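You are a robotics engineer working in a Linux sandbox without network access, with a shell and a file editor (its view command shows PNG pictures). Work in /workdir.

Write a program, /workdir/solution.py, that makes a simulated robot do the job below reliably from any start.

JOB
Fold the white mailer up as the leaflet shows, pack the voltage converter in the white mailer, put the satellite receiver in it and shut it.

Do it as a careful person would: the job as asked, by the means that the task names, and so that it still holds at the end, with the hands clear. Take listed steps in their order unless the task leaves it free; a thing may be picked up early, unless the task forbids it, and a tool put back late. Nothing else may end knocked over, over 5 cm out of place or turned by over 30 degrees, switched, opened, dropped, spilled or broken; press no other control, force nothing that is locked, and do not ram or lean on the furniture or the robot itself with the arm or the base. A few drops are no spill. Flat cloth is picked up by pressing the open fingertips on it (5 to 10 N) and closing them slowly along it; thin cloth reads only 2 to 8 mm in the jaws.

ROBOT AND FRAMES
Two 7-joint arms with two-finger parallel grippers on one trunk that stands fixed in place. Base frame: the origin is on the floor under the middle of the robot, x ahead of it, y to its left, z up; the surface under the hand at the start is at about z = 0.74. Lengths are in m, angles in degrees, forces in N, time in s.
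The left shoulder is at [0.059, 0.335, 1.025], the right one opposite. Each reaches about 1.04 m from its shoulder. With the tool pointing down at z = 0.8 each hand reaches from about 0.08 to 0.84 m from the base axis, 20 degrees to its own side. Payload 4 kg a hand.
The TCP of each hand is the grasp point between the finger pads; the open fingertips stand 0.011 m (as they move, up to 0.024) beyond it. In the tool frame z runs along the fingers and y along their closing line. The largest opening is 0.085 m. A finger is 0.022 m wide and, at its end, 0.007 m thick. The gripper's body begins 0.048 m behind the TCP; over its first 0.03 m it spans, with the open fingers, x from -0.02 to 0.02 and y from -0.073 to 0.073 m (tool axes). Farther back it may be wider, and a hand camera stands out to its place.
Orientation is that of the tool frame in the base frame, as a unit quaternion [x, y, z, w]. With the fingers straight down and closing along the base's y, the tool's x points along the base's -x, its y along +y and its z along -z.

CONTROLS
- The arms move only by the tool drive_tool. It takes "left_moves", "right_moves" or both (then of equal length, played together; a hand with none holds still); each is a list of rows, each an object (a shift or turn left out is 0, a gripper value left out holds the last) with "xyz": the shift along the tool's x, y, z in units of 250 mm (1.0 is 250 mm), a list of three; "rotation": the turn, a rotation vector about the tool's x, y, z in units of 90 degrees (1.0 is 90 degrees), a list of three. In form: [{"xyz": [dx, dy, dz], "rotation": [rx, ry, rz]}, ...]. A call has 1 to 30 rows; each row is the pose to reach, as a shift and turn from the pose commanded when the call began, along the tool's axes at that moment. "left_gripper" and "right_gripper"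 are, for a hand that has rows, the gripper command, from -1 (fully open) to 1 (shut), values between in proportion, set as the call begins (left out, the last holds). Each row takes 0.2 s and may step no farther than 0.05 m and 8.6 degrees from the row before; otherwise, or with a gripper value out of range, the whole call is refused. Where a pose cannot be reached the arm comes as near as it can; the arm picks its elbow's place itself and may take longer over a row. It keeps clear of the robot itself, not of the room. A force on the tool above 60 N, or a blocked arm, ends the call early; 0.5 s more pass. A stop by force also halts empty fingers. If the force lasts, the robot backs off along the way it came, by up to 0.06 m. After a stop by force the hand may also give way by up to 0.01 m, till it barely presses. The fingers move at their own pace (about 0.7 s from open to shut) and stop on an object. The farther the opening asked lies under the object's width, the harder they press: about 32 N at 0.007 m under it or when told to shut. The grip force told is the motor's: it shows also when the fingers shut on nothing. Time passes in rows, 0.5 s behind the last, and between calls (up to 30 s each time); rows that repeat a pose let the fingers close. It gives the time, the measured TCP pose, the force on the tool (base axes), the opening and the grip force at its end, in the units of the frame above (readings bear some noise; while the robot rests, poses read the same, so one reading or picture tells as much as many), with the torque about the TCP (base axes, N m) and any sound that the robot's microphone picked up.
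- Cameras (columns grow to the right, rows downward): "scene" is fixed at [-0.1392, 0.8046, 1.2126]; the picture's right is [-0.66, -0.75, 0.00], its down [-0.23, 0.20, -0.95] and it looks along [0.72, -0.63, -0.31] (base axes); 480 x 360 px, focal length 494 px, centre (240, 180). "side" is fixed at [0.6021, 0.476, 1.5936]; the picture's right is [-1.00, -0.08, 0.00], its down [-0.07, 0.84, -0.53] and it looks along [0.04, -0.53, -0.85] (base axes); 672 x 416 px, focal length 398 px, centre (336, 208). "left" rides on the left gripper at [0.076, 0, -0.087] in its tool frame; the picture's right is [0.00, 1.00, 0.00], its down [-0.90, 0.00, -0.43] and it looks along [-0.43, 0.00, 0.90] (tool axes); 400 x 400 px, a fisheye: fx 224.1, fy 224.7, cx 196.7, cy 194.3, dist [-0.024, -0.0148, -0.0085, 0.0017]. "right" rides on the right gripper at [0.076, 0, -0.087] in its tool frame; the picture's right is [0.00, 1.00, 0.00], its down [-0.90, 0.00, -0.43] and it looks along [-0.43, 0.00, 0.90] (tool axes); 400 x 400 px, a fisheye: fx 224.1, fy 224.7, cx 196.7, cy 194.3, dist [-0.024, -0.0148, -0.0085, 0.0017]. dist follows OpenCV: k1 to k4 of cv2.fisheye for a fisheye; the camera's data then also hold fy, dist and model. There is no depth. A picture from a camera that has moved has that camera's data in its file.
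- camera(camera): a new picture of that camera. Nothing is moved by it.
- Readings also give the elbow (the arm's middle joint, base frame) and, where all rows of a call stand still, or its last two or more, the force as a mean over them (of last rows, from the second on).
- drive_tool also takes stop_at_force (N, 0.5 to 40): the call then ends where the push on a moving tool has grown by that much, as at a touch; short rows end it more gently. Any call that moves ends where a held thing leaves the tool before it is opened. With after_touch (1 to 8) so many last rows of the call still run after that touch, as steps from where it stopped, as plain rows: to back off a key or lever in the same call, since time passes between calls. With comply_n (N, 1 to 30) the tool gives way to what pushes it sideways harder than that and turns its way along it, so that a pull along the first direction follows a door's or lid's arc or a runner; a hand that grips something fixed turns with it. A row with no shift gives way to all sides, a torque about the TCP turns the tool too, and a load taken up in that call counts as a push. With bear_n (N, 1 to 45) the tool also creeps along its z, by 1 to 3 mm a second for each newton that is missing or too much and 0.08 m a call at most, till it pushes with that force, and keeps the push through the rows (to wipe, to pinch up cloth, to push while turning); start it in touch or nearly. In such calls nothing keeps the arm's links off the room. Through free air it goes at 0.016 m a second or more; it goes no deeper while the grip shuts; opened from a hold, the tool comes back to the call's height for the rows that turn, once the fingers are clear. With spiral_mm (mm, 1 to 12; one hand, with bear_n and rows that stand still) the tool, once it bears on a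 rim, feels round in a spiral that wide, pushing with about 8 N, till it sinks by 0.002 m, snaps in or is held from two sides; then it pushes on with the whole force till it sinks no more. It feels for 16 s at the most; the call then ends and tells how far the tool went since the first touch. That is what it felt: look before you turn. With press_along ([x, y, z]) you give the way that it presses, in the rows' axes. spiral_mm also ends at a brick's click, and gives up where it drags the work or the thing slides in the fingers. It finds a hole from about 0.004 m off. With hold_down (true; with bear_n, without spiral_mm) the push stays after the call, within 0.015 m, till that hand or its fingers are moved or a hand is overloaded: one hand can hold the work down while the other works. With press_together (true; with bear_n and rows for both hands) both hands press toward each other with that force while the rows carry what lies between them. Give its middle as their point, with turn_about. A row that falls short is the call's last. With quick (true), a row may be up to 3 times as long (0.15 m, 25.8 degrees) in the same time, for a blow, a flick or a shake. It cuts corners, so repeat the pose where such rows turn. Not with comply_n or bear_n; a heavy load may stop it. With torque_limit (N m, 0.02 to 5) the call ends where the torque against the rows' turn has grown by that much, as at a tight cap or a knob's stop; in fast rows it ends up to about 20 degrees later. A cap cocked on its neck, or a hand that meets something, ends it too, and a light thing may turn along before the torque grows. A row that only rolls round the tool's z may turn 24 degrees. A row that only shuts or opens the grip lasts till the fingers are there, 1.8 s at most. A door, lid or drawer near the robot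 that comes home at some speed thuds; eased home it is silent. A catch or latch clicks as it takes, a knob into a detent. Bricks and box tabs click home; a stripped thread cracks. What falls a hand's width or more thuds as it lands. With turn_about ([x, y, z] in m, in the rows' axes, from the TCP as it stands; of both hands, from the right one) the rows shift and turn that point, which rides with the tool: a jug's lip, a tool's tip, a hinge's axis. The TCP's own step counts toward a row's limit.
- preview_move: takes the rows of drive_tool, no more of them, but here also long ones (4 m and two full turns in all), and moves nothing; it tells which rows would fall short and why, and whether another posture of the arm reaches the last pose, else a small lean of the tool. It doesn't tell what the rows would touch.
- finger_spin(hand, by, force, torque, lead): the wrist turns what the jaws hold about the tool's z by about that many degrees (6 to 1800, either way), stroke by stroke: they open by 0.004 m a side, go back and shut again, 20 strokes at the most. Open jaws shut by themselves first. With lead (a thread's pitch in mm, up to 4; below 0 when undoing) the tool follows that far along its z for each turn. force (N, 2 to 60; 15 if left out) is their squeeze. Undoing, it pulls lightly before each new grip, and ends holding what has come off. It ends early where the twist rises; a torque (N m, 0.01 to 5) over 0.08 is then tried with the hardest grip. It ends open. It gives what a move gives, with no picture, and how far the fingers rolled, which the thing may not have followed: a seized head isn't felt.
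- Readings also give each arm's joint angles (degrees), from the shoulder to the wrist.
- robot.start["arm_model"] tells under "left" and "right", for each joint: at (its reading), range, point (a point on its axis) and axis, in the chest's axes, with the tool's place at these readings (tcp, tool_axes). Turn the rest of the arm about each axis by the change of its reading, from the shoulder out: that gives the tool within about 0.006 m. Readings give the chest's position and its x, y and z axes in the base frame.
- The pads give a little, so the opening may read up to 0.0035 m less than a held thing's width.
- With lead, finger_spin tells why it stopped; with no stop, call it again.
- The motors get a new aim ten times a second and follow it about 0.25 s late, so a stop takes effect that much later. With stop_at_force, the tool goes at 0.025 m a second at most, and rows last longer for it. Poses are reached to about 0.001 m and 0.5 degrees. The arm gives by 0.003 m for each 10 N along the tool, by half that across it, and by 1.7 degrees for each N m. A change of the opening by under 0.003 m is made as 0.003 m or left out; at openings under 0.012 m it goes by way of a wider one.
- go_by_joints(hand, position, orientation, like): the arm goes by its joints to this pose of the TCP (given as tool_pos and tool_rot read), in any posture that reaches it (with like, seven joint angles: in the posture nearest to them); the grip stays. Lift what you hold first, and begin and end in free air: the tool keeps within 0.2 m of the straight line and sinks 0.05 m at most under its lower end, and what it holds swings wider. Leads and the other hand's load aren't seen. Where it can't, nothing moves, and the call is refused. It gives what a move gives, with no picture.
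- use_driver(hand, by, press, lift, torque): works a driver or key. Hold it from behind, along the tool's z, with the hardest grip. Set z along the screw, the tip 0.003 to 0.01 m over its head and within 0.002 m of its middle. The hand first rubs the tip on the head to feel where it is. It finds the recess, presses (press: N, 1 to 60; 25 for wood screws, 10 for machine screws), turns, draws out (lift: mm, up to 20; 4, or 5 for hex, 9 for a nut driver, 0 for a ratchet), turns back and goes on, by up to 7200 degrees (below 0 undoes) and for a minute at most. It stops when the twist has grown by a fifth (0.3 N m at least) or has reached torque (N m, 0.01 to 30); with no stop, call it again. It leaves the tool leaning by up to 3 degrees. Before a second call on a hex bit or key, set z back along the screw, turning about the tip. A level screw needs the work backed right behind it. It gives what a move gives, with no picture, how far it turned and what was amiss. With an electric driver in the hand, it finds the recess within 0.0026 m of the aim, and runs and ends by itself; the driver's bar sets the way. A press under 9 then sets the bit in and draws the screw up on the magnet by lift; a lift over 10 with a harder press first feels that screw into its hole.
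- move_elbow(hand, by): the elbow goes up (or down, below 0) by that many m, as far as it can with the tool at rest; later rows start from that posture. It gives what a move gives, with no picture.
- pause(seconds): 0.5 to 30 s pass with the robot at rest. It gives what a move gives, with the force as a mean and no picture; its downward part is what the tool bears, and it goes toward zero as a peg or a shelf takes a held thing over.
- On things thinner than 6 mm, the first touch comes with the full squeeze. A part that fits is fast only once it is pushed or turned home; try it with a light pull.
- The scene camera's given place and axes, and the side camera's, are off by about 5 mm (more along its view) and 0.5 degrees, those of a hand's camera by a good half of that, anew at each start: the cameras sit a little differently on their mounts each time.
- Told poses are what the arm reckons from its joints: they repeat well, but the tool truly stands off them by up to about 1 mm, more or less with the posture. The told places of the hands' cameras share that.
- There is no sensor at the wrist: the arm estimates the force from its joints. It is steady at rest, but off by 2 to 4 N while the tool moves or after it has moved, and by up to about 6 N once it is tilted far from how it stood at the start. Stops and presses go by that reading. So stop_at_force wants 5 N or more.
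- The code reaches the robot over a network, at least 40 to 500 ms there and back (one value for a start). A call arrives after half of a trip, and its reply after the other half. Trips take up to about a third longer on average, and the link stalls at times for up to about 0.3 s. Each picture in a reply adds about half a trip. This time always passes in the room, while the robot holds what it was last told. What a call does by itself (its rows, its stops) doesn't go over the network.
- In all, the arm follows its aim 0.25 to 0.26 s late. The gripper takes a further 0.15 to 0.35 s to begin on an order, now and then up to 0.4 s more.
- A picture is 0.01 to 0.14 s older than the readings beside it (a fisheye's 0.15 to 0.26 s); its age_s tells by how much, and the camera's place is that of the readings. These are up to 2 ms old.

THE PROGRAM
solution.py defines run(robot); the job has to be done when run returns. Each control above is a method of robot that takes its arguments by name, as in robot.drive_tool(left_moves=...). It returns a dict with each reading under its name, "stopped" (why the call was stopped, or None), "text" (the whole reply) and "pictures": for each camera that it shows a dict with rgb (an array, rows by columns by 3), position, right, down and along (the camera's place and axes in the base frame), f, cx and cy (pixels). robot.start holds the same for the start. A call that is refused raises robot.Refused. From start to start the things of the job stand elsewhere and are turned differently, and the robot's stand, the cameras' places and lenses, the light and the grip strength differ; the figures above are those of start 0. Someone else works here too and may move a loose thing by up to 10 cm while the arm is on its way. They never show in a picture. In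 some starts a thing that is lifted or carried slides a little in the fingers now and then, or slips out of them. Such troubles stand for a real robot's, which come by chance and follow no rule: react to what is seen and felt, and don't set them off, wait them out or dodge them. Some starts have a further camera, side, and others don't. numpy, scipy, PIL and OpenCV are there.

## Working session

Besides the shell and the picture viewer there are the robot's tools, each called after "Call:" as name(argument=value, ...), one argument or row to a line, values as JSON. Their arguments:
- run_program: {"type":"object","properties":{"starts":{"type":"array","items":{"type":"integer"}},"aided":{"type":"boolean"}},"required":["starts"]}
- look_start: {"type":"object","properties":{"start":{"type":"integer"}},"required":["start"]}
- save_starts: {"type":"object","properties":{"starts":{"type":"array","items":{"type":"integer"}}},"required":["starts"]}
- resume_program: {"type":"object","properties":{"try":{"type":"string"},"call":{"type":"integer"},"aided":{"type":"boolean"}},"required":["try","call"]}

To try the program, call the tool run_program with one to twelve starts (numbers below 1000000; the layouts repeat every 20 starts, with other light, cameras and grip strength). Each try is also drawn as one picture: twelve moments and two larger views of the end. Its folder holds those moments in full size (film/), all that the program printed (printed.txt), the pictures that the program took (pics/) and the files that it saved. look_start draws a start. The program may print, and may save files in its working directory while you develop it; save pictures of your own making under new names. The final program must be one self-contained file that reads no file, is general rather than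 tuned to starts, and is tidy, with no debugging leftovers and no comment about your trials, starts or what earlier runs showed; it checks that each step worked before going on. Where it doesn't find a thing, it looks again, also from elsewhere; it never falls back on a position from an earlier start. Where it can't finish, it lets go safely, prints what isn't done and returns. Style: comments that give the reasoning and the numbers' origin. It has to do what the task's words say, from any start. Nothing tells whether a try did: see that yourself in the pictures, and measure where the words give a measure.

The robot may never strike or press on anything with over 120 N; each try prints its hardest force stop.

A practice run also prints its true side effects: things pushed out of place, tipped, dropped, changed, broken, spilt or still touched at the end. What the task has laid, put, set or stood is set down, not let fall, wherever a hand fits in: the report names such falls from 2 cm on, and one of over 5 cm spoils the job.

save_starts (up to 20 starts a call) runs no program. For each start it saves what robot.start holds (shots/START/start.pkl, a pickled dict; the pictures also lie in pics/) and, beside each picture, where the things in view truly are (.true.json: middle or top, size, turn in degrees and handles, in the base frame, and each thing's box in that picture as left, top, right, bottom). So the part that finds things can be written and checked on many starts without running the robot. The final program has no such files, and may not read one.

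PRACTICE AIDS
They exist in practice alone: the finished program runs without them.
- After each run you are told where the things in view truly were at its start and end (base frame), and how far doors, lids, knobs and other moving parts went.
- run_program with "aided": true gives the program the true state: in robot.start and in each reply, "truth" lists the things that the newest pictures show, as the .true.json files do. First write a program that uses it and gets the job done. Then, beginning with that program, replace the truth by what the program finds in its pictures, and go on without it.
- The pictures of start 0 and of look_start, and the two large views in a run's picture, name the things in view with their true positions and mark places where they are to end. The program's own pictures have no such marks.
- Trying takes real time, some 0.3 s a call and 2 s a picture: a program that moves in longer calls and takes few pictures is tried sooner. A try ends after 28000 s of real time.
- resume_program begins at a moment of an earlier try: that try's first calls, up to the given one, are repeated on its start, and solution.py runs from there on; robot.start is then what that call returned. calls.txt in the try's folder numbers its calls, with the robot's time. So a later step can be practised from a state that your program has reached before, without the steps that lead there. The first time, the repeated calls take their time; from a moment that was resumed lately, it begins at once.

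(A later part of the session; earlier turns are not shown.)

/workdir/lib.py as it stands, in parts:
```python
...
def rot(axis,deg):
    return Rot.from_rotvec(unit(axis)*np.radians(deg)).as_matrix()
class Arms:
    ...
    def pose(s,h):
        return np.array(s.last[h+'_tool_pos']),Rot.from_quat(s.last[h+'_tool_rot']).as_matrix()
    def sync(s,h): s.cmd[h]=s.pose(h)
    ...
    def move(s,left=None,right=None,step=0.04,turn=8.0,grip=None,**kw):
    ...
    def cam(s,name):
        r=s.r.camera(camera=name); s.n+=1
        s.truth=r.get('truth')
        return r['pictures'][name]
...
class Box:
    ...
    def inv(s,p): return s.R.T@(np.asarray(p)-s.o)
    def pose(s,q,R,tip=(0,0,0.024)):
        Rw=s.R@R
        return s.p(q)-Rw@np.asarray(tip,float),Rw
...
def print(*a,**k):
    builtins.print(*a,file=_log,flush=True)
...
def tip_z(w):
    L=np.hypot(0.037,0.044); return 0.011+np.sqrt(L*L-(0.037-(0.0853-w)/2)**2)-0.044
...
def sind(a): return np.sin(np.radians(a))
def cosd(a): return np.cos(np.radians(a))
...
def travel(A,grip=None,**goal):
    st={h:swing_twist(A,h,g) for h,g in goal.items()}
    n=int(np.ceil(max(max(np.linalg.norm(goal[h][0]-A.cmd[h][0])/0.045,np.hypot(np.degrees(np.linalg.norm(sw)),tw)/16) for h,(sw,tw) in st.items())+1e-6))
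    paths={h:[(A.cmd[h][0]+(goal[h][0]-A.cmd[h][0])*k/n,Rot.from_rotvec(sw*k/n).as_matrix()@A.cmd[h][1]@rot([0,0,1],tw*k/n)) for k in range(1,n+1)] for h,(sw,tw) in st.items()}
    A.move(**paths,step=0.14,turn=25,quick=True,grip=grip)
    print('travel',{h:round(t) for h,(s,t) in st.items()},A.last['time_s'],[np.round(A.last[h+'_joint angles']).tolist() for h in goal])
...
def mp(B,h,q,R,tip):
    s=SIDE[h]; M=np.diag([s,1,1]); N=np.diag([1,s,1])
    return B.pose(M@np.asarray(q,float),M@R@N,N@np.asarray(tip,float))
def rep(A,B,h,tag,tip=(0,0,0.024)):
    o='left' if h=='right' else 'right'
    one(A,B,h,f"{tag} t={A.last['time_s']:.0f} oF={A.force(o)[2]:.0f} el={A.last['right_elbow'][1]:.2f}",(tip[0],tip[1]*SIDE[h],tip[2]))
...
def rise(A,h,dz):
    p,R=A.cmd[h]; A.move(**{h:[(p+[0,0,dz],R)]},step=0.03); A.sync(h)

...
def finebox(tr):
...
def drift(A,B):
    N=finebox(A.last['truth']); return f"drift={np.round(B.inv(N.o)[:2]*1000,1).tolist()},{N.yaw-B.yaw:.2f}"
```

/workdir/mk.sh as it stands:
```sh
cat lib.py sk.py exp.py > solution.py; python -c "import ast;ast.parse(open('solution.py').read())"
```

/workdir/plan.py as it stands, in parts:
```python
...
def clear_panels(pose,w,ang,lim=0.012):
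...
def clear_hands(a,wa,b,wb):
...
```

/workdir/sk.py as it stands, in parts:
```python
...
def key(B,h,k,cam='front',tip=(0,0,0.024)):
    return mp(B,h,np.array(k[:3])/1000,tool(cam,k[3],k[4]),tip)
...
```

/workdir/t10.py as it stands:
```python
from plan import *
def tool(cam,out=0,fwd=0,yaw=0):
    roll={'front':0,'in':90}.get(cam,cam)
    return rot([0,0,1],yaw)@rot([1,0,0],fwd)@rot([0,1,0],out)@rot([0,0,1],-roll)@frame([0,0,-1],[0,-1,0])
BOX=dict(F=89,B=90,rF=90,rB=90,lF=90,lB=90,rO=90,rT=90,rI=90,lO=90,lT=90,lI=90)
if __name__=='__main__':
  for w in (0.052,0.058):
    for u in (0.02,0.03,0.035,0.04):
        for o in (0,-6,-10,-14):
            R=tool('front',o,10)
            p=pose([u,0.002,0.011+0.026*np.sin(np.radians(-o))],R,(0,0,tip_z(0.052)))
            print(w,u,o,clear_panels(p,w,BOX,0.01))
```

View /workdir/v/rect4.png

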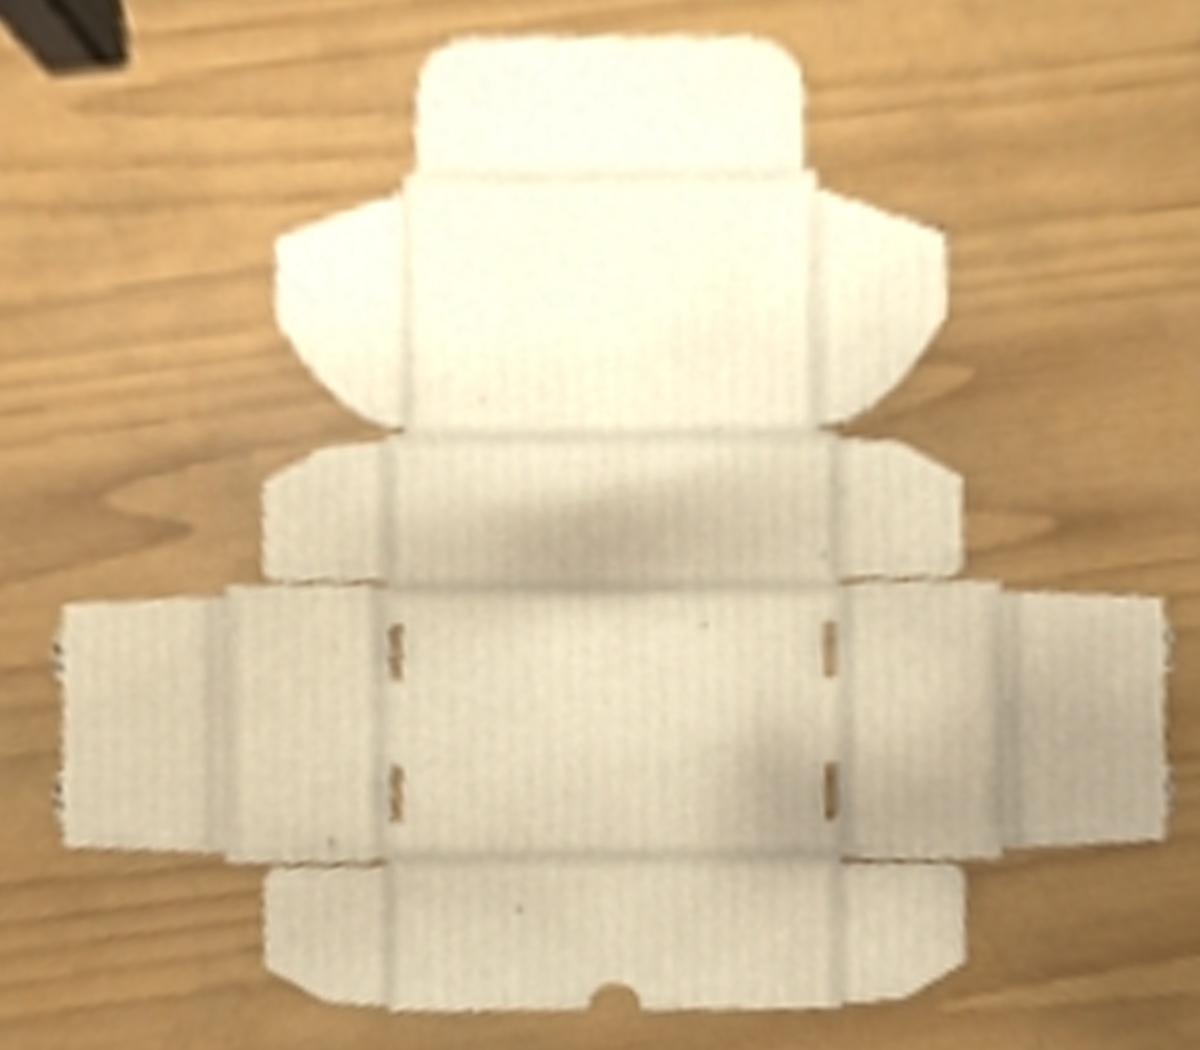

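```bash
cd /workdir && tail -2 runs/056*/calls.txt; cat >> sk.py <<'E'
def thing(A,name):
    for t in A.last.get('truth') or []:
        if t['name']==name: return t
def unclick(A,B,h):
    tip=(0,0,0.024)
    T=lambda v,z,f,u=90.3,o=0:mp(B,h,[u/1000,v/1000,z/1000],tool('front',o,f),tip)
    A.move(**{h:[T(*q) for q in [(35,36,45),(15,60,35),(0,100,25),(-10,130,15,130)]]},step=0.02)
def pack(A,B,t,u,o):
    h='right'; w=t['size'][1]; tip=(0,0,tip_z(w))
    yaw=(t['yaw']-90+85)%180-85-180
    yaw=(t['yaw']-90+100)%180-100
    D=Box(t['centre'][0],t['centre'][1],yaw); R=tool('front',0,10)
    travel(A,right=D.pose([0,0,0.11],R,tip),grip={h:w+0.02})
    A.move(right=[D.pose([0,0,0.05],R,tip),D.pose([0,0,0.018],R,tip)],step=0.03); rep(A,D,h,'down',tip)
    A.move(right=[A.cmd[h]],grip={h:0}); rep(A,D,h,f'grip {A.last["right_grip_width"]}',tip)
    A.move(right=[D.pose([0,0,0.10],R,tip)],step=0.03)
    R=tool('front',0,10); Rt=rot([0,1,0],o)@R
    z=0.003+0.006+w/2*sind(abs(o))
    travel(A,right=B.pose([u*0.6,-0.008,0.10],Rt,tip))
    A.move(right=[B.pose([u*0.7,-0.002,0.06],Rt,tip),B.pose([u,0.003,0.035],Rt,tip),B.pose([u,0.003,z+0.004],Rt,tip)],step=0.02); rep(A,B,h,'over',tip)
    A.move(right=[B.pose([u,0.003,z],Rt,tip)]); rep(A,B,h,'set',tip)
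    A.move(right=[A.cmd[h]]*2,grip={h:w+0.005}); rep(A,B,h,f'open {A.last["right_grip_width"]}',tip)
    A.move(right=[B.pose([u-0.002*np.sign(u),0.003,0.035],Rt,tip),B.pose([u*0.7,-0.002,0.06],Rt,tip),B.pose([u*0.6,-0.008,0.11],Rt,tip)],step=0.03)
    for n in('voltage converter','satellite receiver'):
        q=thing(A,n)
        if q: print(n,B.inv(q['centre']),q['yaw'],q['tilt'])
    print(drift(A,B))
E
cat > exp.py <<'E'
def run(robot):
    A=Arms(robot); B=Box(0.465,0.072,-91)
    rise(A,'right',0.001)
    A.move(right=[A.cmd['right']]*2,grip={'right':0.025})
    rise(A,'right',0.09)
    unclick(A,B,'left')
    travel(A,left=mp(B,'left',[0.2,-0.03,0.2],tool('front',0,10),(0,0,0.024)))
    B=finebox(A.last['truth']); print(B.o,B.yaw)
    pack(A,B,dict(centre=[0.596,-0.269],yaw=116,size=[0.074,0.052]),-0.037,13)
    pack(A,B,dict(centre=[0.512,-0.311],yaw=116,size=[0.070,0.048]),0.036,-12)
    A.cam('right')
E
./mk.sh
```

```text
145 297.3 s drive_tool
146 298.6 s drive_tool
```

```bash
cd /workdir && python - <<'E'
s=open('sk.py').read()
s=s.replace("    yaw=(t['yaw']-90+85)%180-85-180\n    yaw=(t['yaw']-90+100)%180-100\n","    yaw=(t['yaw']-90+265)%180-265\n")
open('sk.py','w').write(s)
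E
./mk.sh
```

```text
(no output)
```

Call:
resume_program(
  try="056_start4",
  call=146,
  aided=true,
)

```text
start 4: the program ran to its end; ended at 341 s after 24 calls; force stops 0; side effects: none; picture: runs/057_start4/film.png
truly, at the start (base frame, m): white mailer middle [0.368, 0.089, 0.741], turned -97.0 degrees; voltage converter middle [0.596, -0.269, 0.761], turned 116.0 degrees; white mailer inside top [0.372, 0.088, 0.743], turned -97.0 degrees; satellite receiver middle [0.512, -0.311, 0.761], turned 116.0 degrees; small work board middle [0.554, -0.29, 0.746], turned 116.0 degrees; white mailer back wall middle [0.452, 0.078, 0.741], turned to -0.0 degrees (shut 90.0, open 0.0); white mailer lid middle [0.534, 0.068, 0.741], turned to -0.0 degrees (shut 90.0, open 0.0); white mailer left back ear middle [0.464, 0.192, 0.741], turned to 0.0 degrees (shut 90.0, open 0.0); white mailer right back ear middle [0.437, -0.034, 0.741], turned to 0.0 degrees (shut 90.0, open 0.0); white mailer left lid wing middle [0.547, 0.172, 0.741], turned to 0.0 degrees (shut 90.0, open 0.0); white mailer right lid wing middle [0.522, -0.035, 0.741], turned to 0.0 degrees (shut 90.0, open 0.0); white mailer left outer wall middle [0.383, 0.212, 0.741], turned to -0.0 degrees (shut 90.0, open 0.0); white mailer right outer wall middle [0.353, -0.034, 0.741], turned to -0.0 degrees (shut 90.0, open 0.0); white mailer tuck flap middle [0.613, 0.059, 0.741], turned to -0.0 degrees (shut 90.0, open 0.0); white mailer front wall middle [0.285, 0.099, 0.741], turned to 0.0 degrees (shut 90.0, open 0.0); white mailer left wall top middle [0.387, 0.246, 0.741], turned to 0.0 degrees (shut 90.0, open 0.0)
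truly, at the end (base frame, m): white mailer middle [0.413, 0.315, 0.741], turned -106.0 degrees; voltage converter middle [0.467, 0.108, 0.749], turned 178.0 degrees; white mailer inside top [0.417, 0.314, 0.743], turned -106.0 degrees; satellite receiver middle [0.467, 0.038, 0.749], turned -179.0 degrees; white mailer tuck flap middle [0.468, 0.299, 0.934], turned to -0.0 degrees (shut 90.0, open 0.0); white mailer lid middle [0.466, 0.3, 0.855], turned to -0.9 degrees (shut 90.0, open 0.0); white mailer right lid wing middle [0.438, 0.2, 0.855], turned to -1.0 degrees (shut 90.0, open 0.0); white mailer right wall top middle [0.388, 0.229, 0.803], turned to 86.0 degrees (shut 90.0, open 0.0); white mailer left lid wing middle [0.496, 0.4, 0.855], turned to -0.6 degrees (shut 90.0, open 0.0); white mailer back wall middle [0.465, 0.3, 0.772], turned to 89.8 degrees (shut 90.0, open 0.0); white mailer right inner wall middle [0.389, 0.232, 0.773], turned to 93.3 degrees (shut 90.0, open 0.0); white mailer right outer wall middle [0.387, 0.226, 0.772], turned to 89.5 degrees (shut 90.0, open 0.0); white mailer left wall top middle [0.439, 0.402, 0.802], turned to 92.9 degrees (shut 90.0, open 0.0); white mailer front wall middle [0.361, 0.331, 0.772], turned to 89.3 degrees (shut 90.0, open 0.0); white mailer left inner wall middle [0.437, 0.398, 0.772], turned to 86.4 degrees (shut 90.0, open 0.0); white mailer left back ear middle [0.468, 0.393, 0.771], turned to 89.5 degrees (shut 90.0, open 0.0)
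truly, parts that move: white mailer back wall turns from 90 (shut) to 0 (open) degrees: -0 at the start, -0 to 89.8 on the way, 89.8 at the end; white mailer lid turns from 90 (shut) to 0 (open) degrees: -0 at the start, -1 to -0 on the way, -0.9 at the end; white mailer left back ear turns from 90 (shut) to 0 (open) degrees: 0 at the start, 0 to 89.9 on the way, 89.5 at the end; white mailer right back ear turns from 90 (shut) to 0 (open) degrees: 0 at the start, 0 to 0 on the way, 0 at the end; white mailer left lid wing turns from 90 (shut) to 0 (open) degrees: 0 at the start, -0.6 to 0 on the way, -0.6 at the end; white mailer right lid wing turns from 90 (shut) to 0 (open) degrees: 0 at the start, -1.4 to 0.3 on the way, -1 at the end; white mailer left outer wall turns from 90 (shut) to 0 (open) degrees: -0 at the start, -0 to 90.4 on the way, 89.6 at the end; white mailer right outer wall turns from 90 (shut) to 0 (open) degrees: -0 at the start, -0 to 90 on the way, 89.5 at the end
```

```bash
cd /workdir && cut -c1-260 runs/057*/log.txt | sed -E 's/ [LR](WT|IW|FE|BE|OW)=-?[0-9.]+//g'; tail -3 runs/057*/printed.txt; tail -2 runs/057*/calls.txt
```

```text
travel {'left': 0} 307.0 [[-47.0, 26.0, -77.0, 113.0, 36.0, 56.0, 135.0]]
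[0.4639 0.0711 0.74  ] -90.32507006276346
travel {'right': 63} 309.9 [[3.0, 40.0, -16.0, 85.0, 24.0, 56.0, 87.0]]
[7] down t=312 oF=0 el=-0.31 tip=[-0.3, -0.7, 15.9] F=[1.6, -0.3, 0.4] M[0.466, 0.068, 0.741] -88.0 tilt0 LLW=-0.6 L=-0.6 RLW=-1.4
[8] grip 0.052 t=314 oF=1 el=-0.31 tip=[-0.3, -0.8, 15.7] F=[1.0, -0.9, 0.5] M[0.466, 0.068, 0.741] -88.0 tilt0 LLW=-0.6 L=-0.6 RLW=-1.4
travel {'right': -61} 317.9 [[25.0, 42.0, -34.0, 94.0, 35.0, 38.0, 104.0]]
[11] over t=320 oF=1 el=-0.18 tip=[-37.9, 2.3, 18.3] F=[-0.2, -1.6, 1.3] M[0.413, 0.315, 0.741] -106.0 tilt0 L=-0.9 RLW=-1.0 LLW=-0.6 BW=89.8 FW=89.3
[12] set t=320 oF=1 el=-0.18 tip=[-38.1, 2.4, 14.2] F=[0.4, -1.5, 1.2] M[0.413, 0.315, 0.741] -106.0 tilt0 L=-0.9 RLW=-1.0 LLW=-0.6 BW=89.8 FW=89.3
[13] open 0.0571 t=322 oF=1 el=-0.18 tip=[-38.0, 2.3, 14.4] F=[0.5, -1.4, 2.1] M[0.413, 0.315, 0.741] -106.0 tilt0 L=-0.9 RLW=-1.0 LLW=-0.6 BW=89.8 FW=89.3
voltage converter [-0.0369  0.0029  0.009 ] 178.0 0
satellite receiver [0.3818 0.0503 0.021 ] 116.0 0
drift=[-243.8, -52.3],-15.87
travel {'right': 61} 326.6 [[-2.0, 31.0, -17.0, 104.0, 25.0, 47.0, 87.0]]
[16] down t=329 oF=2 el=-0.33 tip=[-0.8, -0.6, 16.2] F=[0.5, -0.9, 0.6] M[0.413, 0.315, 0.741] -106.0 tilt0 L=-0.9 RLW=-1.0 LLW=-0.6 BW=89.8 FW=89.3
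[17] grip 0.048 t=331 oF=2 el=-0.33 tip=[-0.5, -0.9, 16.1] F=[0.0, -1.1, 0.4] M[0.413, 0.315, 0.741] -106.0 tilt0 L=-0.9 RLW=-1.0 LLW=-0.6 BW=89.8 FW=89.3
travel {'right': -64} 334.6 [[38.0, 48.0, -29.0, 76.0, 39.0, 70.0, 105.0]]
[20] over t=336 oF=1 el=-0.13 tip=[34.8, 2.2, 17.0] F=[-1.9, -1.6, -1.4] M[0.413, 0.315, 0.741] -106.0 tilt0 L=-0.9 RLW=-1.0 LLW=-0.6 BW=89.8 FW=89.3
[21] set t=337 oF=1 el=-0.13 tip=[34.5, 2.3, 13.1] F=[-1.0, -2.6, -1.9] M[0.413, 0.315, 0.741] -106.0 tilt0 L=-0.9 RLW=-1.0 LLW=-0.6 BW=89.8 FW=89.3
[22] open 0.0532 t=339 oF=1 el=-0.13 tip=[34.6, 2.3, 13.4] F=[-1.1, -2.6, -1.1] M[0.413, 0.315, 0.741] -106.0 tilt0 L=-0.9 RLW=-1.0 LLW=-0.6 BW=89.8 FW=89.3
voltage converter [-0.0369  0.0029  0.009 ] 178.0 0
satellite receiver [0.0331 0.0033 0.009 ] -179.0 0
drift=[-243.8, -52.3],-15.87
169 340.9 s drive_tool
170 341.1 s camera
```

```bash
cd /workdir && cat > t11.py <<'E'
from t10 import *
WING=[(0,124,76,150,30,0),(0,122,74,106,30,0),(0,120,66.5,106,30,0),(20,121.5,51.5,106,30,3),(45,116.6,35,106,30,6),(70,104.5,22,106,28,10),(90,91,16,106,25,15),(120,72,16,108,20,22),(150,54.5,25.5,110,15,28),(170,46.5,36.5,110,12,30),(176,44.5,41,110,12,30)]
Lh=pose([-0.0903,-0.01,0.03],tool('front',0,10),(0,0,0.024))
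for a,u,v,z,o,f in WING:
    p=pose(np.array([u,v,z])/1000,tool('front',o,f),(0,0,0.024))
    print(a,clear_panels(p,0.0,{**BOX,'rW':a},0.01),clear_hands(p,0,Lh,0.0096))
print(clear_panels(Lh,0.0096,BOX,0.02))
for v,f,o in ((-0.02,20,0),(-0.025,25,0),(-0.03,20,0)):
    Lh=pose([-0.0903,v,0.03],tool('front',0,f),(0,0,0.024))
    print(v,f,clear_panels(Lh,0.0096,{**BOX,'lW':85},0.02),clear_hands(p,0,Lh,0.0096))
E
python t11.py
```

```text
0 rW:pad-=10.0 166(pad+,coup-)
0 rW:pad+=7.5 rW:spring+=1.9 161(pad+,coup-)
0 rW:pad+=-0.0 rW:fol+=-1.7 156(pad+,coup-)
20 rW:pad+=-1.9 rW:back+=0.5 151(pad+,coup-)
45 rW:pad+=-1.5 rW:back+=0.6 141(pad+,coup-)
70 rW:pad+=-0.6 rW:back+=0.5 126(pad+,coup-)
90 rW:pad+=0.5 rW:back+=1.0 111(back+,coup-)
120 rW:pad+=-0.4 rW:back+=1.8 90(fol+,coup-)
150 rW:pad+=-1.6 rW:back+=5.6 66(coup+,wrist)
170 L:pad-=5.6 rW:pad+=-0.4 rW:back+=8.8 55(coup+,wrist)
176 L:pad-=1.3 L:back-=9.8 rW:pad+=-0.5 rW:back-=8.2 54(coup+,wrist)
F:spring-=17.8 lO:pad+=0.2 lO:back+=2.1 lT:pad-=-0.3 lT:back-=2.4 lI:pad-=-0.3 lI:back-=1.6 lF:pad-=3.0 lF:back-=4.9 lB:pad-=4.6 lB:back-=10.2
-0.02 20 F:pad-=10.6 F:spring-=1.0 lO:pad+=0.2 lO:spring+=1.7 lT:pad-=-0.3 lT:spring-=1.2 lI:pad-=-0.3 lI:spring-=1.2 lF:pad-=3.0 lF:spring-=4.7 lB:pad-=13.7 58(coup+,base)
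-0.025 25 F:pad-=3.0 F:spring-=-3.4 lO:pad+=0.2 lO:spring+=1.7 lT:pad-=-0.3 lT:spring-=1.2 lI:pad-=-0.3 lI:spring-=1.2 lF:pad-=3.0 lF:spring-=4.5 lB:pad-=18.8 66(coup+,base)
-0.03 20 F:pad-=0.8 F:fol-=-2.4 lO:pad+=0.2 lO:spring+=1.9 lT:pad-=-0.3 lT:spring-=1.8 lI:pad-=-0.3 lI:back-=1.6 lF:pad-=3.0 lF:back-=4.9 62(coup+,base)
```

```bash
cd /workdir && python - <<'E'
s=open('sk.py').read()
s=s.replace("""    travel(A,right=D.pose([0,0,0.11],R,tip),grip={h:w+0.02})""","""    W=B.pose([0.24,-0.03,0.105],R,tip)
    travel(A,right=W); travel(A,right=D.pose([0,0,0.11],R,tip),grip={h:w+0.02})""")
s=s.replace("""    travel(A,right=B.pose([u*0.6,-0.008,0.10],Rt,tip))
""","""    travel(A,right=W); A.move(right=[B.pose([0.1,-0.012,0.10],R,tip),B.pose([u*0.6,-0.008,0.10],Rt,tip)])
""")
s+='''
def pinch(A,B,h,n=0.006):
    tip=(0,0,0.024); T=lambda v,z,f,u=90.3:mp(B,h,[u/1000,v/1000,z/1000],tool('front',0,f),tip)
    travel(A,**{h:T(-35,120,22)},grip={h:0.035})
    A.move(**{h:[T(-20,65,22),T(-10,42,22)]},step=0.025)
    A.move(**{h:[A.cmd[h]]},grip={h:0})
    A.move(**{h:[T(-10,42-n*1000,22)]},step=0.003); rep(A,B,h,f'pinch w={A.last[h+"_grip_width"]} {drift(A,B)}',tip)
def unpinch(A,B,h):
    tip=(0,0,0.024); T=lambda v,z,f,u=90.3:mp(B,h,[u/1000,v/1000,z/1000],tool('front',0,f),tip)
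    A.move(**{h:[T(-10,42,22)]}); A.move(**{h:[T(-10,42,22)]},grip={h:0.03})
    A.move(**{h:[T(-20,65,22),T(-35,120,22)]},step=0.03); rep(A,B,h,f'unpinch {drift(A,B)}',tip)
WING=[(190,-10,150,25,10),(185,76,140,30,0),(124,78,110,30,0),(120,66.5,106,30,0),(121.5,51.5,106,30,3),(116.6,35,106,30,6),(104.5,22,106,28,10),(91,16,106,25,15),(72,16,108,20,22),(54.5,25.5,110,15,28),(46.5,36.5,110,12,30),(44.5,44,110,12,30),(44,49,110,12,30)]
def wing(A,B,h):
    K=WING; go=lambda P,**k:A.move(**{h:[key(B,h,q) for q in P]},**k)
    travel(A,**{h:key(B,h,K[0])},grip={h:0})
    go(K[1:3],step=0.03)
    for k in K[3:]:
        go([k],step=0.008); rep(A,B,h,f'{k[:2]} {drift(A,B)}')
    go([k]*8); rep(A,B,h,'wait')
    go(K[-2:-7:-1]+[(110,-5,125,25,15),(150,-20,150,25,10)],step=0.015); rep(A,B,h,f'free {drift(A,B)}')
'''
open('sk.py','w').write(s)
s=open('exp.py').read()
s=s.replace("    A.cam('right')\n","""    travel(A,right=key(B,'right',(190,-30,150,25,10)))
    pinch(A,B,'left'); wing(A,B,'right'); unpinch(A,B,'left')
    travel(A,left=key(B,'left',(190,-30,150,25,10)))
    pinch(A,B,'right'); wing(A,B,'left')
""")
open('exp.py','w').write(s)
E
./mk.sh
cat > s2.sh <<'E'
d=$(ls -d /workdir/runs/* | tail -1); echo $d; cut -c1-400 $d/log.txt | sed -E 's/ [LR](WT|IW|FE|BE|OW)=-?[0-9.]+//g; s/M\[[^]]*\] [-0-9.]+ tilt0//; s/ el=[-0-9.]+//; s/ [FB]W=(8[89]|90)\.[0-9]//g' | cut -c1-${1:-200}; tail -3 $d/printed.txt; tail -1 $d/calls.txt
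E
chmod +x s2.sh
```

```text
(no output)
```

Call:
resume_program(
  try="056_start4",
  call=146,
  aided=true,
)

```text
start 4: the program ran to its end; ended at 408 s after 68 calls; force stops 0; side effects: pm box right side is still touched; pm box right inner is still touched; picture: runs/058_start4/film.png
truly, at the start (base frame, m): white mailer middle [0.368, 0.089, 0.741], turned -97.0 degrees; voltage converter middle [0.596, -0.269, 0.761], turned 116.0 degrees; white mailer inside top [0.372, 0.088, 0.743], turned -97.0 degrees; satellite receiver middle [0.512, -0.311, 0.761], turned 116.0 degrees; small work board middle [0.554, -0.29, 0.746], turned 116.0 degrees; white mailer back wall middle [0.452, 0.078, 0.741], turned to -0.0 degrees (shut 90.0, open 0.0); white mailer lid middle [0.534, 0.068, 0.741], turned to -0.0 degrees (shut 90.0, open 0.0); white mailer left back ear middle [0.464, 0.192, 0.741], turned to 0.0 degrees (shut 90.0, open 0.0); white mailer right back ear middle [0.437, -0.034, 0.741], turned to 0.0 degrees (shut 90.0, open 0.0); white mailer left lid wing middle [0.547, 0.172, 0.741], turned to 0.0 degrees (shut 90.0, open 0.0); white mailer right lid wing middle [0.522, -0.035, 0.741], turned to 0.0 degrees (shut 90.0, open 0.0); white mailer left outer wall middle [0.383, 0.212, 0.741], turned to -0.0 degrees (shut 90.0, open 0.0); white mailer right outer wall middle [0.353, -0.034, 0.741], turned to -0.0 degrees (shut 90.0, open 0.0); white mailer tuck flap middle [0.613, 0.059, 0.741], turned to -0.0 degrees (shut 90.0, open 0.0); white mailer front wall middle [0.285, 0.099, 0.741], turned to 0.0 degrees (shut 90.0, open 0.0); white mailer left wall top middle [0.387, 0.246, 0.741], turned to 0.0 degrees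 (shut 90.0, open 0.0)
truly, at the end (base frame, m): white mailer middle [0.465, 0.072, 0.741], turned -90.0 degrees; voltage converter middle [0.469, 0.112, 0.752], turned -180.0 degrees; white mailer inside top [0.469, 0.072, 0.743], turned -90.0 degrees; satellite receiver middle [0.469, 0.038, 0.752], turned -180.0 degrees; white mailer right wall top middle [0.464, -0.018, 0.803], turned to 85.9 degrees (shut 90.0, open 0.0); white mailer right front ear middle [0.434, -0.018, 0.771], turned to 89.5 degrees (shut 90.0, open 0.0); white mailer right inner wall middle [0.464, -0.015, 0.773], turned to 94.5 degrees (shut 90.0, open 0.0); white mailer right outer wall middle [0.464, -0.022, 0.772], turned to 89.7 degrees (shut 90.0, open 0.0); white mailer right lid wing middle [0.514, -0.032, 0.856], turned to 19.2 degrees (shut 90.0, open 0.0); white mailer front wall middle [0.41, 0.072, 0.772], turned to 89.5 degrees (shut 90.0, open 0.0); white mailer left lid wing middle [0.5, 0.15, 0.856], turned to 98.9 degrees (shut 90.0, open 0.0); white mailer back wall middle [0.519, 0.071, 0.772], turned to 89.1 degrees (shut 90.0, open 0.0); white mailer lid middle [0.522, 0.071, 0.855], turned to -1.5 degrees (shut 90.0, open 0.0); white mailer left wall top middle [0.465, 0.162, 0.802], turned to 91.9 degrees (shut 90.0, open 0.0); white mailer left outer wall middle [0.465, 0.165, 0.772], turned to 89.5 degrees (shut 90.0, open 0.0); white mailer left front ear middle [0.435, 0.162, 0.771], turned to 89.5 degrees (shut 90.0, open 0.0)
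truly, parts that move: white mailer back wall turns from 90 (shut) to 0 (open) degrees: -0 at the start, -0 to 91.3 on the way, 89.1 at the end; white mailer lid turns from 90 (shut) to 0 (open) degrees: -0 at the start, -5 to 6.8 on the way, -1.5 at the end; white mailer left back ear turns from 90 (shut) to 0 (open) degrees: 0 at the start, 0 to 0 on the way, 0 at the end; white mailer right back ear turns from 90 (shut) to 0 (open) degrees: 0 at the start, 0 to 0 on the way, 0 at the end; white mailer left lid wing turns from 90 (shut) to 0 (open) degrees: 0 at the start, -0.6 to 172 on the way, 98.9 at the end; white mailer right lid wing turns from 90 (shut) to 0 (open) degrees: 0 at the start, -18.2 to 32.3 on the way, 19.2 at the end; white mailer left outer wall turns from 90 (shut) to 0 (open) degrees: -0 at the start, -0 to 90.4 on the way, 89.5 at the end; white mailer right outer wall turns from 90 (shut) to 0 (open) degrees: -0 at the start, -0 to 90.2 on the way, 89.7 at the end
```

```bash
cd /workdir && ./s2.sh
```

```text
/workdir/runs/058_start4
travel {'left': 0} 307.0 [[-47.0, 26.0, -77.0, 113.0, 36.0, 56.0, 135.0]]
[0.4639 0.0711 0.74  ] -90.32507006276346
travel {'right': 0} 308.5 [[0.0, 27.0, -36.0, 118.0, 36.0, 36.0, 120.0]]
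travel {'right': 63} 310.1 [[2.0, 41.0, -16.0, 85.0, 24.0, 57.0, 87.0]]
[8] down t=312 oF=1 tip=[-0.7, -0.9, 15.6] F=[1.7, -0.6, 0.4]  LLW=-0.6 L=-1.0 RLW=-1.4
[9] grip 0.052 t=314 oF=1 tip=[-0.5, -1.0, 15.4] F=[1.3, -0.7, 0.5]  LLW=-0.6 L=-1.0 RLW=-1.4
travel {'right': -63} 316.6 [[0.0, 27.0, -35.0, 118.0, 35.0, 36.0, 120.0]]
[13] over t=320 oF=2 tip=[-37.5, 2.6, 18.5] F=[-0.3, -1.4, 1.2]  L=-1.0 LLW=-0.6
[14] set t=321 oF=2 tip=[-38.0, 3.0, 18.0] F=[2.0, -3.4, 6.7]  L=-1.0 LLW=-0.6
[15] open 0.0571 t=323 oF=2 tip=[-37.9, 2.7, 17.9] F=[0.4, -1.0, 0.9]  L=-1.0 LLW=-0.6
voltage converter [-0.0389  0.0039  0.012 ] -180.0 0
satellite receiver [0.3818 0.0503 0.021 ] 116.0 0
drift=[0.2, 0.1],0.33
travel {'right': -2} 327.3 [[-1.0, 27.0, -37.0, 118.0, 37.0, 37.0, 118.0]]
travel {'right': 63} 328.7 [[-3.0, 31.0, -17.0, 103.0, 25.0, 48.0, 87.0]]
[19] down t=331 oF=2 tip=[-0.1, -1.3, 15.9] F=[-0.5, -0.8, 1.4]  LLW=-0.6 L=-1.0 RLW=-1.4
[20] grip 0.048 t=333 oF=2 tip=[-0.2, -1.4, 16.2] F=[-0.6, -0.8, 1.6]  LLW=-0.6 L=-1.0 RLW=-1.4
travel {'right': -63} 335.5 [[-1.0, 27.0, -37.0, 118.0, 37.0, 37.0, 118.0]]
[24] over t=340 oF=1 tip=[34.7, 2.6, 17.0] F=[0.4, -0.9, 1.7]  L=-1.0 RLW=-1.4
[25] set t=340 oF=1 tip=[34.8, 2.5, 12.7] F=[-0.3, 0.3, 1.0]  L=-1.0 RLW=-1.4
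[26] open 0.0532 t=342 oF=1 tip=[34.9, 2.5, 13.0] F=[-0.2, 0.3, 1.6]  L=-1.0 RLW=-1.4
voltage converter [-0.0389  0.0039  0.012 ] -180.0 0
satellite receiver [0.0351 0.0023 0.012 ] 180.0 0
drift=[0.0, 0.0],0.00
   STOPPED: stopped in row 5 (right hand): the arm was blocked (upper arm on something outside); the commanded pose is now the measured one
travel {'right': 2} 345.4 [[-33.0, 33.0, -65.0, 121.0, 26.0, 26.0, 137.0]]
travel {'left': -1} 347.1 [[4.0, 21.0, -38.0, 128.0, 60.0, 31.0, 90.0]]
[32] pinch w=0.0096 drift=[0.5, -0.1],-0.04 t=352 oF=-0 tip=[-89.7, -10.1, 43.1] F=[-1.7, -3.5, 16.6]  LLW=-0.6 L=-1.0 RLW=-1.4
   STOPPED: stopped in row 1 (right hand): the arm was blocked (upper arm on something outside); the commanded pose is now the measured one
travel {'right': 1} 353.7 [[-32.0, 32.0, -63.0, 118.0, 22.0, 27.0, 143.0]]
   STOPPED: stopped in row 2 (right hand): the arm was blocked (upper arm on something outside); the commanded pose is now the measured one
[35] (120, 66.5) drift=[-4.3, 3.1],2.10 t=359 oF=5 tip=[127.3, 70.7, 108.6] F=[9.5, 1.3, 6.1]  RLW=-18.2 LLW=-0.6 L=-1.5
[36] (121.5, 51.5) drift=[-5.3, 3.7],2.34 t=360 oF=5 tip=[128.7, 54.7, 107.7] F=[11.7, 1.5, 6.0]  RLW=-1.7 LLW=-0.6 L=1.2
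[37] (116.6, 35) drift=[-6.1, 7.1],4.02 t=362 oF=5 tip=[120.5, 34.0, 106.4] F=[8.2, -0.8, 4.2]  RLW=32.3 LLW=-0.6
[38] (104.5, 22) drift=[3.4, 1.1],0.29 t=363 oF=2 tip=[104.9, 21.6, 105.8] F=[-0.5, -1.0, 0.6]  RLW=19.2 LLW=-0.6 L=-0.8
[39] (91, 16) drift=[3.4, 0.9],0.01 t=364 oF=4 tip=[90.8, 15.6, 106.0] F=[-0.7, 0.7, -1.3]  RLW=19.2 LLW=-0.6 L=-0.8
[40] (72, 16) drift=[3.4, 0.4],0.01 t=366 oF=2 tip=[72.0, 15.1, 108.2] F=[-0.1, -2.8, -0.3]  RLW=19.2 LLW=-0.6 L=-0.8
[41] (54.5, 25.5) drift=[3.4, 0.4],0.01 t=367 oF=2 tip=[54.6, 25.3, 110.5] F=[0.1, -3.5, -0.1]  RLW=19.2 L=-0.8 LLW=-0.6
[42] (46.5, 36.5) drift=[3.4, 0.4],0.01 t=368 oF=2 tip=[46.0, 35.8, 110.2] F=[0.4, -3.3, -0.8]  L=-0.8 RLW=19.2 LLW=-0.6
[43] (44.5, 44) drift=[3.4, 0.2],-0.25 t=369 oF=5 tip=[44.6, 43.7, 110.2] F=[-0.9, -2.1, -0.6]  L=-0.8 RLW=19.2 LLW=-0.6
[44] (44, 49) drift=[3.2, 1.1],0.33 t=369 oF=2 tip=[43.2, 48.2, 110.4] F=[-0.6, -3.7, 0.1]  L=-2.9 RLW=19.2 LLW=-0.6
[45] wait t=372 oF=2 tip=[43.4, 48.2, 110.5] F=[-0.5, -3.5, 0.1]  L=-2.9 RLW=19.2 LLW=-0.6
[46] free drift=[3.5, 0.3],-0.04 t=375 oF=2 tip=[150.4, -20.3, 150.9] F=[-1.1, -0.0, 1.7]  LLW=-0.6 RLW=19.2 L=-1.3
[49] unpinch drift=[0.2, -0.6],0.05 t=379 oF=2 tip=[-90.4, -35.8, 119.8] F=[0.2, -0.6, 1.7]  LLW=-0.6 RLW=19.2 L=-1.3
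travel {'left': -3} 380.8 [[-64.0, 46.0, -81.0, 120.0, 34.0, 40.0, 151.0]]
travel {'right': -3} 382.6 [[38.0, 27.0, -18.0, 111.0, 45.0, 38.0, 90.0]]
[54] pinch w=0.0096 drift=[-0.2, 0.1],-0.25 t=387 oF=0 tip=[89.5, -10.1, 42.2] F=[0.9, -5.2, 10.9]  RLW=19.2 L=-1.3 LLW=-0.6
travel {'left': 0} 388.0 [[-61.0, 47.0, -79.0, 117.0, 34.0, 42.0, 151.0]]
[57] (120, 66.5) drift=[-0.3, -0.1],-0.04 t=391 oF=11 tip=[-120.2, 65.9, 105.8] F=[0.6, 1.6, 1.0]  LLW=1.9 RLW=19.2
[58] (121.5, 51.5) drift=[-0.9, -1.7],0.56 t=392 oF=11 tip=[-121.5, 51.4, 105.7] F=[0.6, 2.0, 0.7]  LLW=10.1 RLW=19.2 BW=91.3 L=4.7
[59] (116.6, 35) drift=[-1.3, -2.7],1.41 t=394 oF=10 tip=[-117.0, 35.1, 105.5] F=[-1.4, 2.2, 1.2]  LLW=32.8 RLW=19.2 BW=91.3 L=6.8
[60] (104.5, 22) drift=[-1.2, -2.9],1.57 t=395 oF=11 tip=[-104.6, 21.3, 106.3] F=[-0.7, 2.0, -1.7]  LLW=64.4 RLW=19.2 L=6.3
[61] (91, 16) drift=[-0.8, -1.9],0.99 t=396 oF=10 tip=[-91.6, 15.1, 106.2] F=[-3.0, 1.9, 1.9]  LLW=89.2 RLW=19.2 L=5.9
[62] (72, 16) drift=[-0.6, -0.1],0.01 t=397 oF=11 tip=[-72.7, 14.7, 107.9] F=[-2.7, 0.1, 0.0]  LLW=119.7 RLW=19.2
[63] (54.5, 25.5) drift=[-0.3, 1.1],-0.30 t=398 oF=7 tip=[-53.9, 23.7, 110.1] F=[-4.1, -1.5, 1.5]  LLW=144.4 L=-2.6 RLW=19.2
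[64] (46.5, 36.5) drift=[-0.5, 1.4],-0.53 t=400 oF=10 tip=[-46.2, 35.4, 110.2] F=[-2.6, -2.7, 1.0]  LLW=159.6 L=-3.3 RLW=19.2
[65] (44.5, 44) drift=[-0.7, 1.4],-0.65 t=401 oF=9 tip=[-44.1, 43.0, 110.5] F=[-1.6, -3.9, 0.9]  LLW=168.4 L=-4.1 RLW=19.2
[66] (44, 49) drift=[-0.8, 2.1],-0.82 t=402 oF=7 tip=[-44.0, 48.0, 109.3] F=[-0.6, -2.7, 2.4]  LLW=172.0 L=-5.0 RLW=19.2
[67] wait t=404 oF=6 tip=[-44.2, 48.0, 109.1] F=[-1.2, -3.0, 2.2]  LLW=172.0 L=-5.0 RLW=19.2
[68] free drift=[-0.5, 0.9],-0.04 t=408 oF=7 tip=[-150.0, -21.0, 149.1] F=[1.4, 1.1, 0.6]  RLW=19.2 LLW=98.9 L=-1.5
214 408.1 s drive_tool
```

```bash
cd /workdir && cat > exp.py <<'E'
def run(robot):
    A=Arms(robot); B=Box(0.4645,0.0715,-90.3)
    rise(A,'right',0.003)
    unpinch(A,B,'right')
    print(A.last['right_elbow'],A.last['time_s'])
    A.last=robot.move_elbow(hand='right',by=0.15); print(A.last['right_elbow'],A.last['time_s'],A.last['right_joint angles']); A.sync('right')
    travel(A,right=key(B,'right',(150,-30,150,10,10))); print(A.last['right_elbow'])
    A.last=robot.move_elbow(hand='right',by=0.15); print(A.last['right_elbow'],A.last['time_s'],A.last['right_joint angles']); A.sync('right')
    pinch(A,B,'left')
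    h='right'; K=WING; go=lambda P,**k:A.move(**{h:[key(B,h,q) for q in P]},**k)
    travel(A,**{h:key(B,h,K[0])},grip={h:0}); print(A.last['right_elbow'])
    go(K[1:3],step=0.03); print(A.last['right_elbow'])
    go(K[3:9],step=0.01); rep(A,B,h,'120')
    go(K[7:5:-1],step=0.02); go([K[4]]); rep(A,B,h,'free')
    go(K[5:9],step=0.01); rep(A,B,h,'120')
    A.last=robot.pause(seconds=10); rep(A,B,h,'held')
    go(K[7:5:-1],step=0.02); go([K[4]]); rep(A,B,h,'free')
    go(K[5:10],step=0.01); rep(A,B,h,'145')
    go(K[8:4:-1],step=0.02); rep(A,B,h,'free')
    go(K[6:11],step=0.01); rep(A,B,h,'160')
    go(K[9:4:-1],step=0.02); rep(A,B,h,'free')
    go([(130,0,150,20,10),(100,0,240,10,15)],step=0.03); rep(A,B,h,f'free {drift(A,B)}')
E
./mk.sh
```

```text
(no output)
```

Call:
resume_program(
  try="058_start4",
  call=214,
  aided=true,
)

```text
start 4: the program ran to its end; ended at 460 s after 25 calls; force stops 0; side effects: pm box left side is still touched; pm box left inner is still touched; picture: runs/059_start4/film.png
truly, at the start (base frame, m): white mailer middle [0.368, 0.089, 0.741], turned -97.0 degrees; voltage converter middle [0.596, -0.269, 0.761], turned 116.0 degrees; white mailer inside top [0.372, 0.088, 0.743], turned -97.0 degrees; satellite receiver middle [0.512, -0.311, 0.761], turned 116.0 degrees; small work board middle [0.554, -0.29, 0.746], turned 116.0 degrees; white mailer back wall middle [0.452, 0.078, 0.741], turned to -0.0 degrees (shut 90.0, open 0.0); white mailer lid middle [0.534, 0.068, 0.741], turned to -0.0 degrees (shut 90.0, open 0.0); white mailer left back ear middle [0.464, 0.192, 0.741], turned to 0.0 degrees (shut 90.0, open 0.0); white mailer right back ear middle [0.437, -0.034, 0.741], turned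 to 0.0 degrees (shut 90.0, open 0.0); white mailer left lid wing middle [0.547, 0.172, 0.741], turned to 0.0 degrees (shut 90.0, open 0.0); white mailer right lid wing middle [0.522, -0.035, 0.741], turned to 0.0 degrees (shut 90.0, open 0.0); white mailer left outer wall middle [0.383, 0.212, 0.741], turned to -0.0 degrees (shut 90.0, open 0.0); white mailer right outer wall middle [0.353, -0.034, 0.741], turned to -0.0 degrees (shut 90.0, open 0.0); white mailer tuck flap middle [0.613, 0.059, 0.741], turned to -0.0 degrees (shut 90.0, open 0.0); white mailer front wall middle [0.285, 0.099, 0.741], turned to 0.0 degrees (shut 90.0, open 0.0); white mailer left wall top middle [0.387, 0.246, 0.741], turned to 0.0 degrees (shut 90.0, open 0.0)
truly, at the end (base frame, m): white mailer middle [0.461, 0.071, 0.741], turned -90.0 degrees; voltage converter middle [0.465, 0.11, 0.752], turned 180.0 degrees; white mailer inside top [0.465, 0.071, 0.743], turned -90.0 degrees; satellite receiver middle [0.464, 0.036, 0.752], turned 180.0 degrees; white mailer left wall top middle [0.461, 0.161, 0.802], turned to 91.8 degrees (shut 90.0, open 0.0); white mailer left inner wall middle [0.461, 0.158, 0.772], turned to 88.6 degrees (shut 90.0, open 0.0); white mailer left outer wall middle [0.461, 0.165, 0.772], turned to 90.0 degrees (shut 90.0, open 0.0); white mailer left front ear middle [0.431, 0.162, 0.771], turned to 89.5 degrees (shut 90.0, open 0.0); white mailer left lid wing middle [0.496, 0.151, 0.856], turned to 96.1 degrees (shut 90.0, open 0.0); white mailer front wall middle [0.407, 0.072, 0.772], turned to 89.5 degrees (shut 90.0, open 0.0); white mailer back wall middle [0.515, 0.071, 0.772], turned to 89.3 degrees (shut 90.0, open 0.0); white mailer lid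 middle [0.518, 0.071, 0.855], turned to -1.5 degrees (shut 90.0, open 0.0); white mailer tuck flap middle [0.521, 0.071, 0.934], turned to -0.0 degrees (shut 90.0, open 0.0); white mailer right lid wing middle [0.495, -0.008, 0.856], turned to 98.2 degrees (shut 90.0, open 0.0); white mailer right inner wall middle [0.46, -0.015, 0.773], turned to 94.5 degrees (shut 90.0, open 0.0); white mailer right wall top middle [0.46, -0.019, 0.803], turned to 84.8 degrees (shut 90.0, open 0.0)
truly, parts that move: white mailer back wall turns from 90 (shut) to 0 (open) degrees: -0 at the start, -0 to 91.3 on the way, 89.3 at the end; white mailer lid turns from 90 (shut) to 0 (open) degrees: -0 at the start, -6.3 to 5.6 on the way, -1.5 at the end; white mailer left back ear turns from 90 (shut) to 0 (open) degrees: 0 at the start, 0 to 0 on the way, 0 at the end; white mailer right back ear turns from 90 (shut) to 0 (open) degrees: 0 at the start, 0 to 0 on the way, 0 at the end; white mailer left lid wing turns from 90 (shut) to 0 (open) degrees: 0 at the start, -0.6 to 171.6 on the way, 96.1 at the end; white mailer right lid wing turns from 90 (shut) to 0 (open) degrees: 0 at the start, -8.2 to 172 on the way, 98.2 at the end; white mailer left outer wall turns from 90 (shut) to 0 (open) degrees: -0 at the start, -0 to 90.4 on the way, 90 at the end; white mailer right outer wall turns from 90 (shut) to 0 (open) degrees: -0 at the start, -0 to 89.9 on the way, 89.6 at the end
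```

```bash
cd /workdir && ./s2.sh
```

```text
/workdir/runs/059_start4
[4] unpinch drift=[-0.1, -4.5],-0.28 t=412 oF=-1 tip=[90.9, -35.8, 117.9] F=[-0.6, -1.4, -2.1]  RLW=97.5 LLW=96.1 L=-1.0
[0.2238, -0.2201, 1.3961] 411.8
[0.1821, -0.189, 1.4019] 413.4 [51.0, 26.3, -0.5, 111.7, 32.3, 32.4, 102.1]
travel {'right': 1} 414.9 [[9.0, 22.0, -29.0, 112.0, 14.0, 35.0, 135.0]]
[0.213, -0.3112, 1.4171]
[0.1911, -0.2821, 1.4221] 416.4 [22.3, 19.5, -11.9, 112.6, 2.0, 34.3, 146.3]
travel {'left': 3} 418.2 [[1.0, 22.0, -42.0, 128.0, 62.0, 32.0, 88.0]]
[9] pinch w=0.0096 drift=[0.1, -4.5],-0.29 t=422 oF=0 tip=[-89.7, -10.8, 41.3] F=[-1.8, -4.1, 15.9]  LLW=96.1 RLW=97.5 L=-1.0
travel {'right': 0} 423.9 [[-19.0, 25.0, -41.0, 118.0, -12.0, 27.0, 176.0]]
[0.2209, -0.394, 1.408]
[0.3609, -0.417, 1.3051]
[12] 120 t=429 oF=14 tip=[72.5, 16.1, 108.6] F=[0.7, -2.0, 1.5]  RLW=121.7 LLW=96.1 L=-0.8
[14] free t=432 oF=13 tip=[122.0, 51.5, 106.7] F=[-0.3, -2.0, 1.1]  RLW=97.7 LLW=96.1 L=-0.8
[15] 120 t=434 oF=14 tip=[72.4, 15.7, 108.5] F=[0.6, -0.9, 0.4]  RLW=121.8 LLW=96.1 L=-0.7
[15] held t=445 oF=12 tip=[72.4, 15.9, 108.1] F=[0.1, -2.0, 0.2]  RLW=121.8 LLW=96.1 L=-0.7
[17] free t=447 oF=14 tip=[121.9, 51.1, 107.0] F=[-1.8, -4.0, 1.3]  RLW=97.7 LLW=96.1 L=-0.7
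[18] 145 t=451 oF=12 tip=[54.8, 25.5, 108.9] F=[0.9, -2.3, 1.0]  RLW=150.4 L=-2.8 LLW=96.1
[19] free t=453 oF=12 tip=[116.9, 34.3, 105.7] F=[-2.6, -0.8, -0.3]  RLW=97.7 LLW=96.1
[20] 160 t=456 oF=12 tip=[46.8, 36.4, 109.8] F=[0.4, -5.4, -1.1]  RLW=169.2 L=-2.8 LLW=96.1
[21] free t=458 oF=12 tip=[116.3, 34.8, 105.8] F=[-2.1, -1.6, 1.4]  RLW=98.3 LLW=96.1
[22] free drift=[0.1, -3.6],0.05 t=460 oF=11 tip=[101.1, 0.4, 240.1] F=[-2.2, 0.4, 1.2]  LLW=96.1 L=-1.5 RLW=98.2
239 459.8 s drive_tool
```

```bash
cd /workdir && cat >> sk.py <<'E'
def flap_pt(th,ph,r=54.5,n=0):
    a=th+ph
    return 54-104.5*sind(th)-r*sind(a)+n*cosd(a),62.5+104.5*cosd(th)+r*cosd(a)+n*sind(a)
def flap_key(th,ph,f):
    a=th+ph
    if a<90+f: v,z=flap_pt(th,ph,54.5,1.5)
    else:
        v,z=flap_pt(th,ph,43.5,1.5); v-=11*cosd(f); z-=11*sind(f)
    return (0,v,z,10,f)
E
cat > exp.py <<'E'
def run(robot):
    A=Arms(robot); B=Box(0.461,0.0712,-90.3)
    h='right'; go=lambda P,**k:A.move(**{h:[key(B,h,q) for q in P]},**k)
    go([(30,40,250,10,10),(0,58,232,10,10),(0,58,224,10,10)],step=0.03); rep(A,B,h,'over')
    go([(0,58,220,10,10)],step=0.002); rep(A,B,h,'touch')
    for th,ph in ((3,8),(6,17),(5,30),(4,50),(3,70),(2,90),(0,110),(-1,125),(-2,140)):
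        k=flap_key(th,ph,15 if ph<100 else 25)
        go([k],step=0.006); rep(A,B,h,f'{th},{ph} {np.round(k[1:3])} {drift(A,B)}')
    go([flap_key(0,110,25),(0,-25,170,10,20),(0,-25,220,10,20)],step=0.012); rep(A,B,h,'free')
E
./mk.sh
```

```text
(no output)
```

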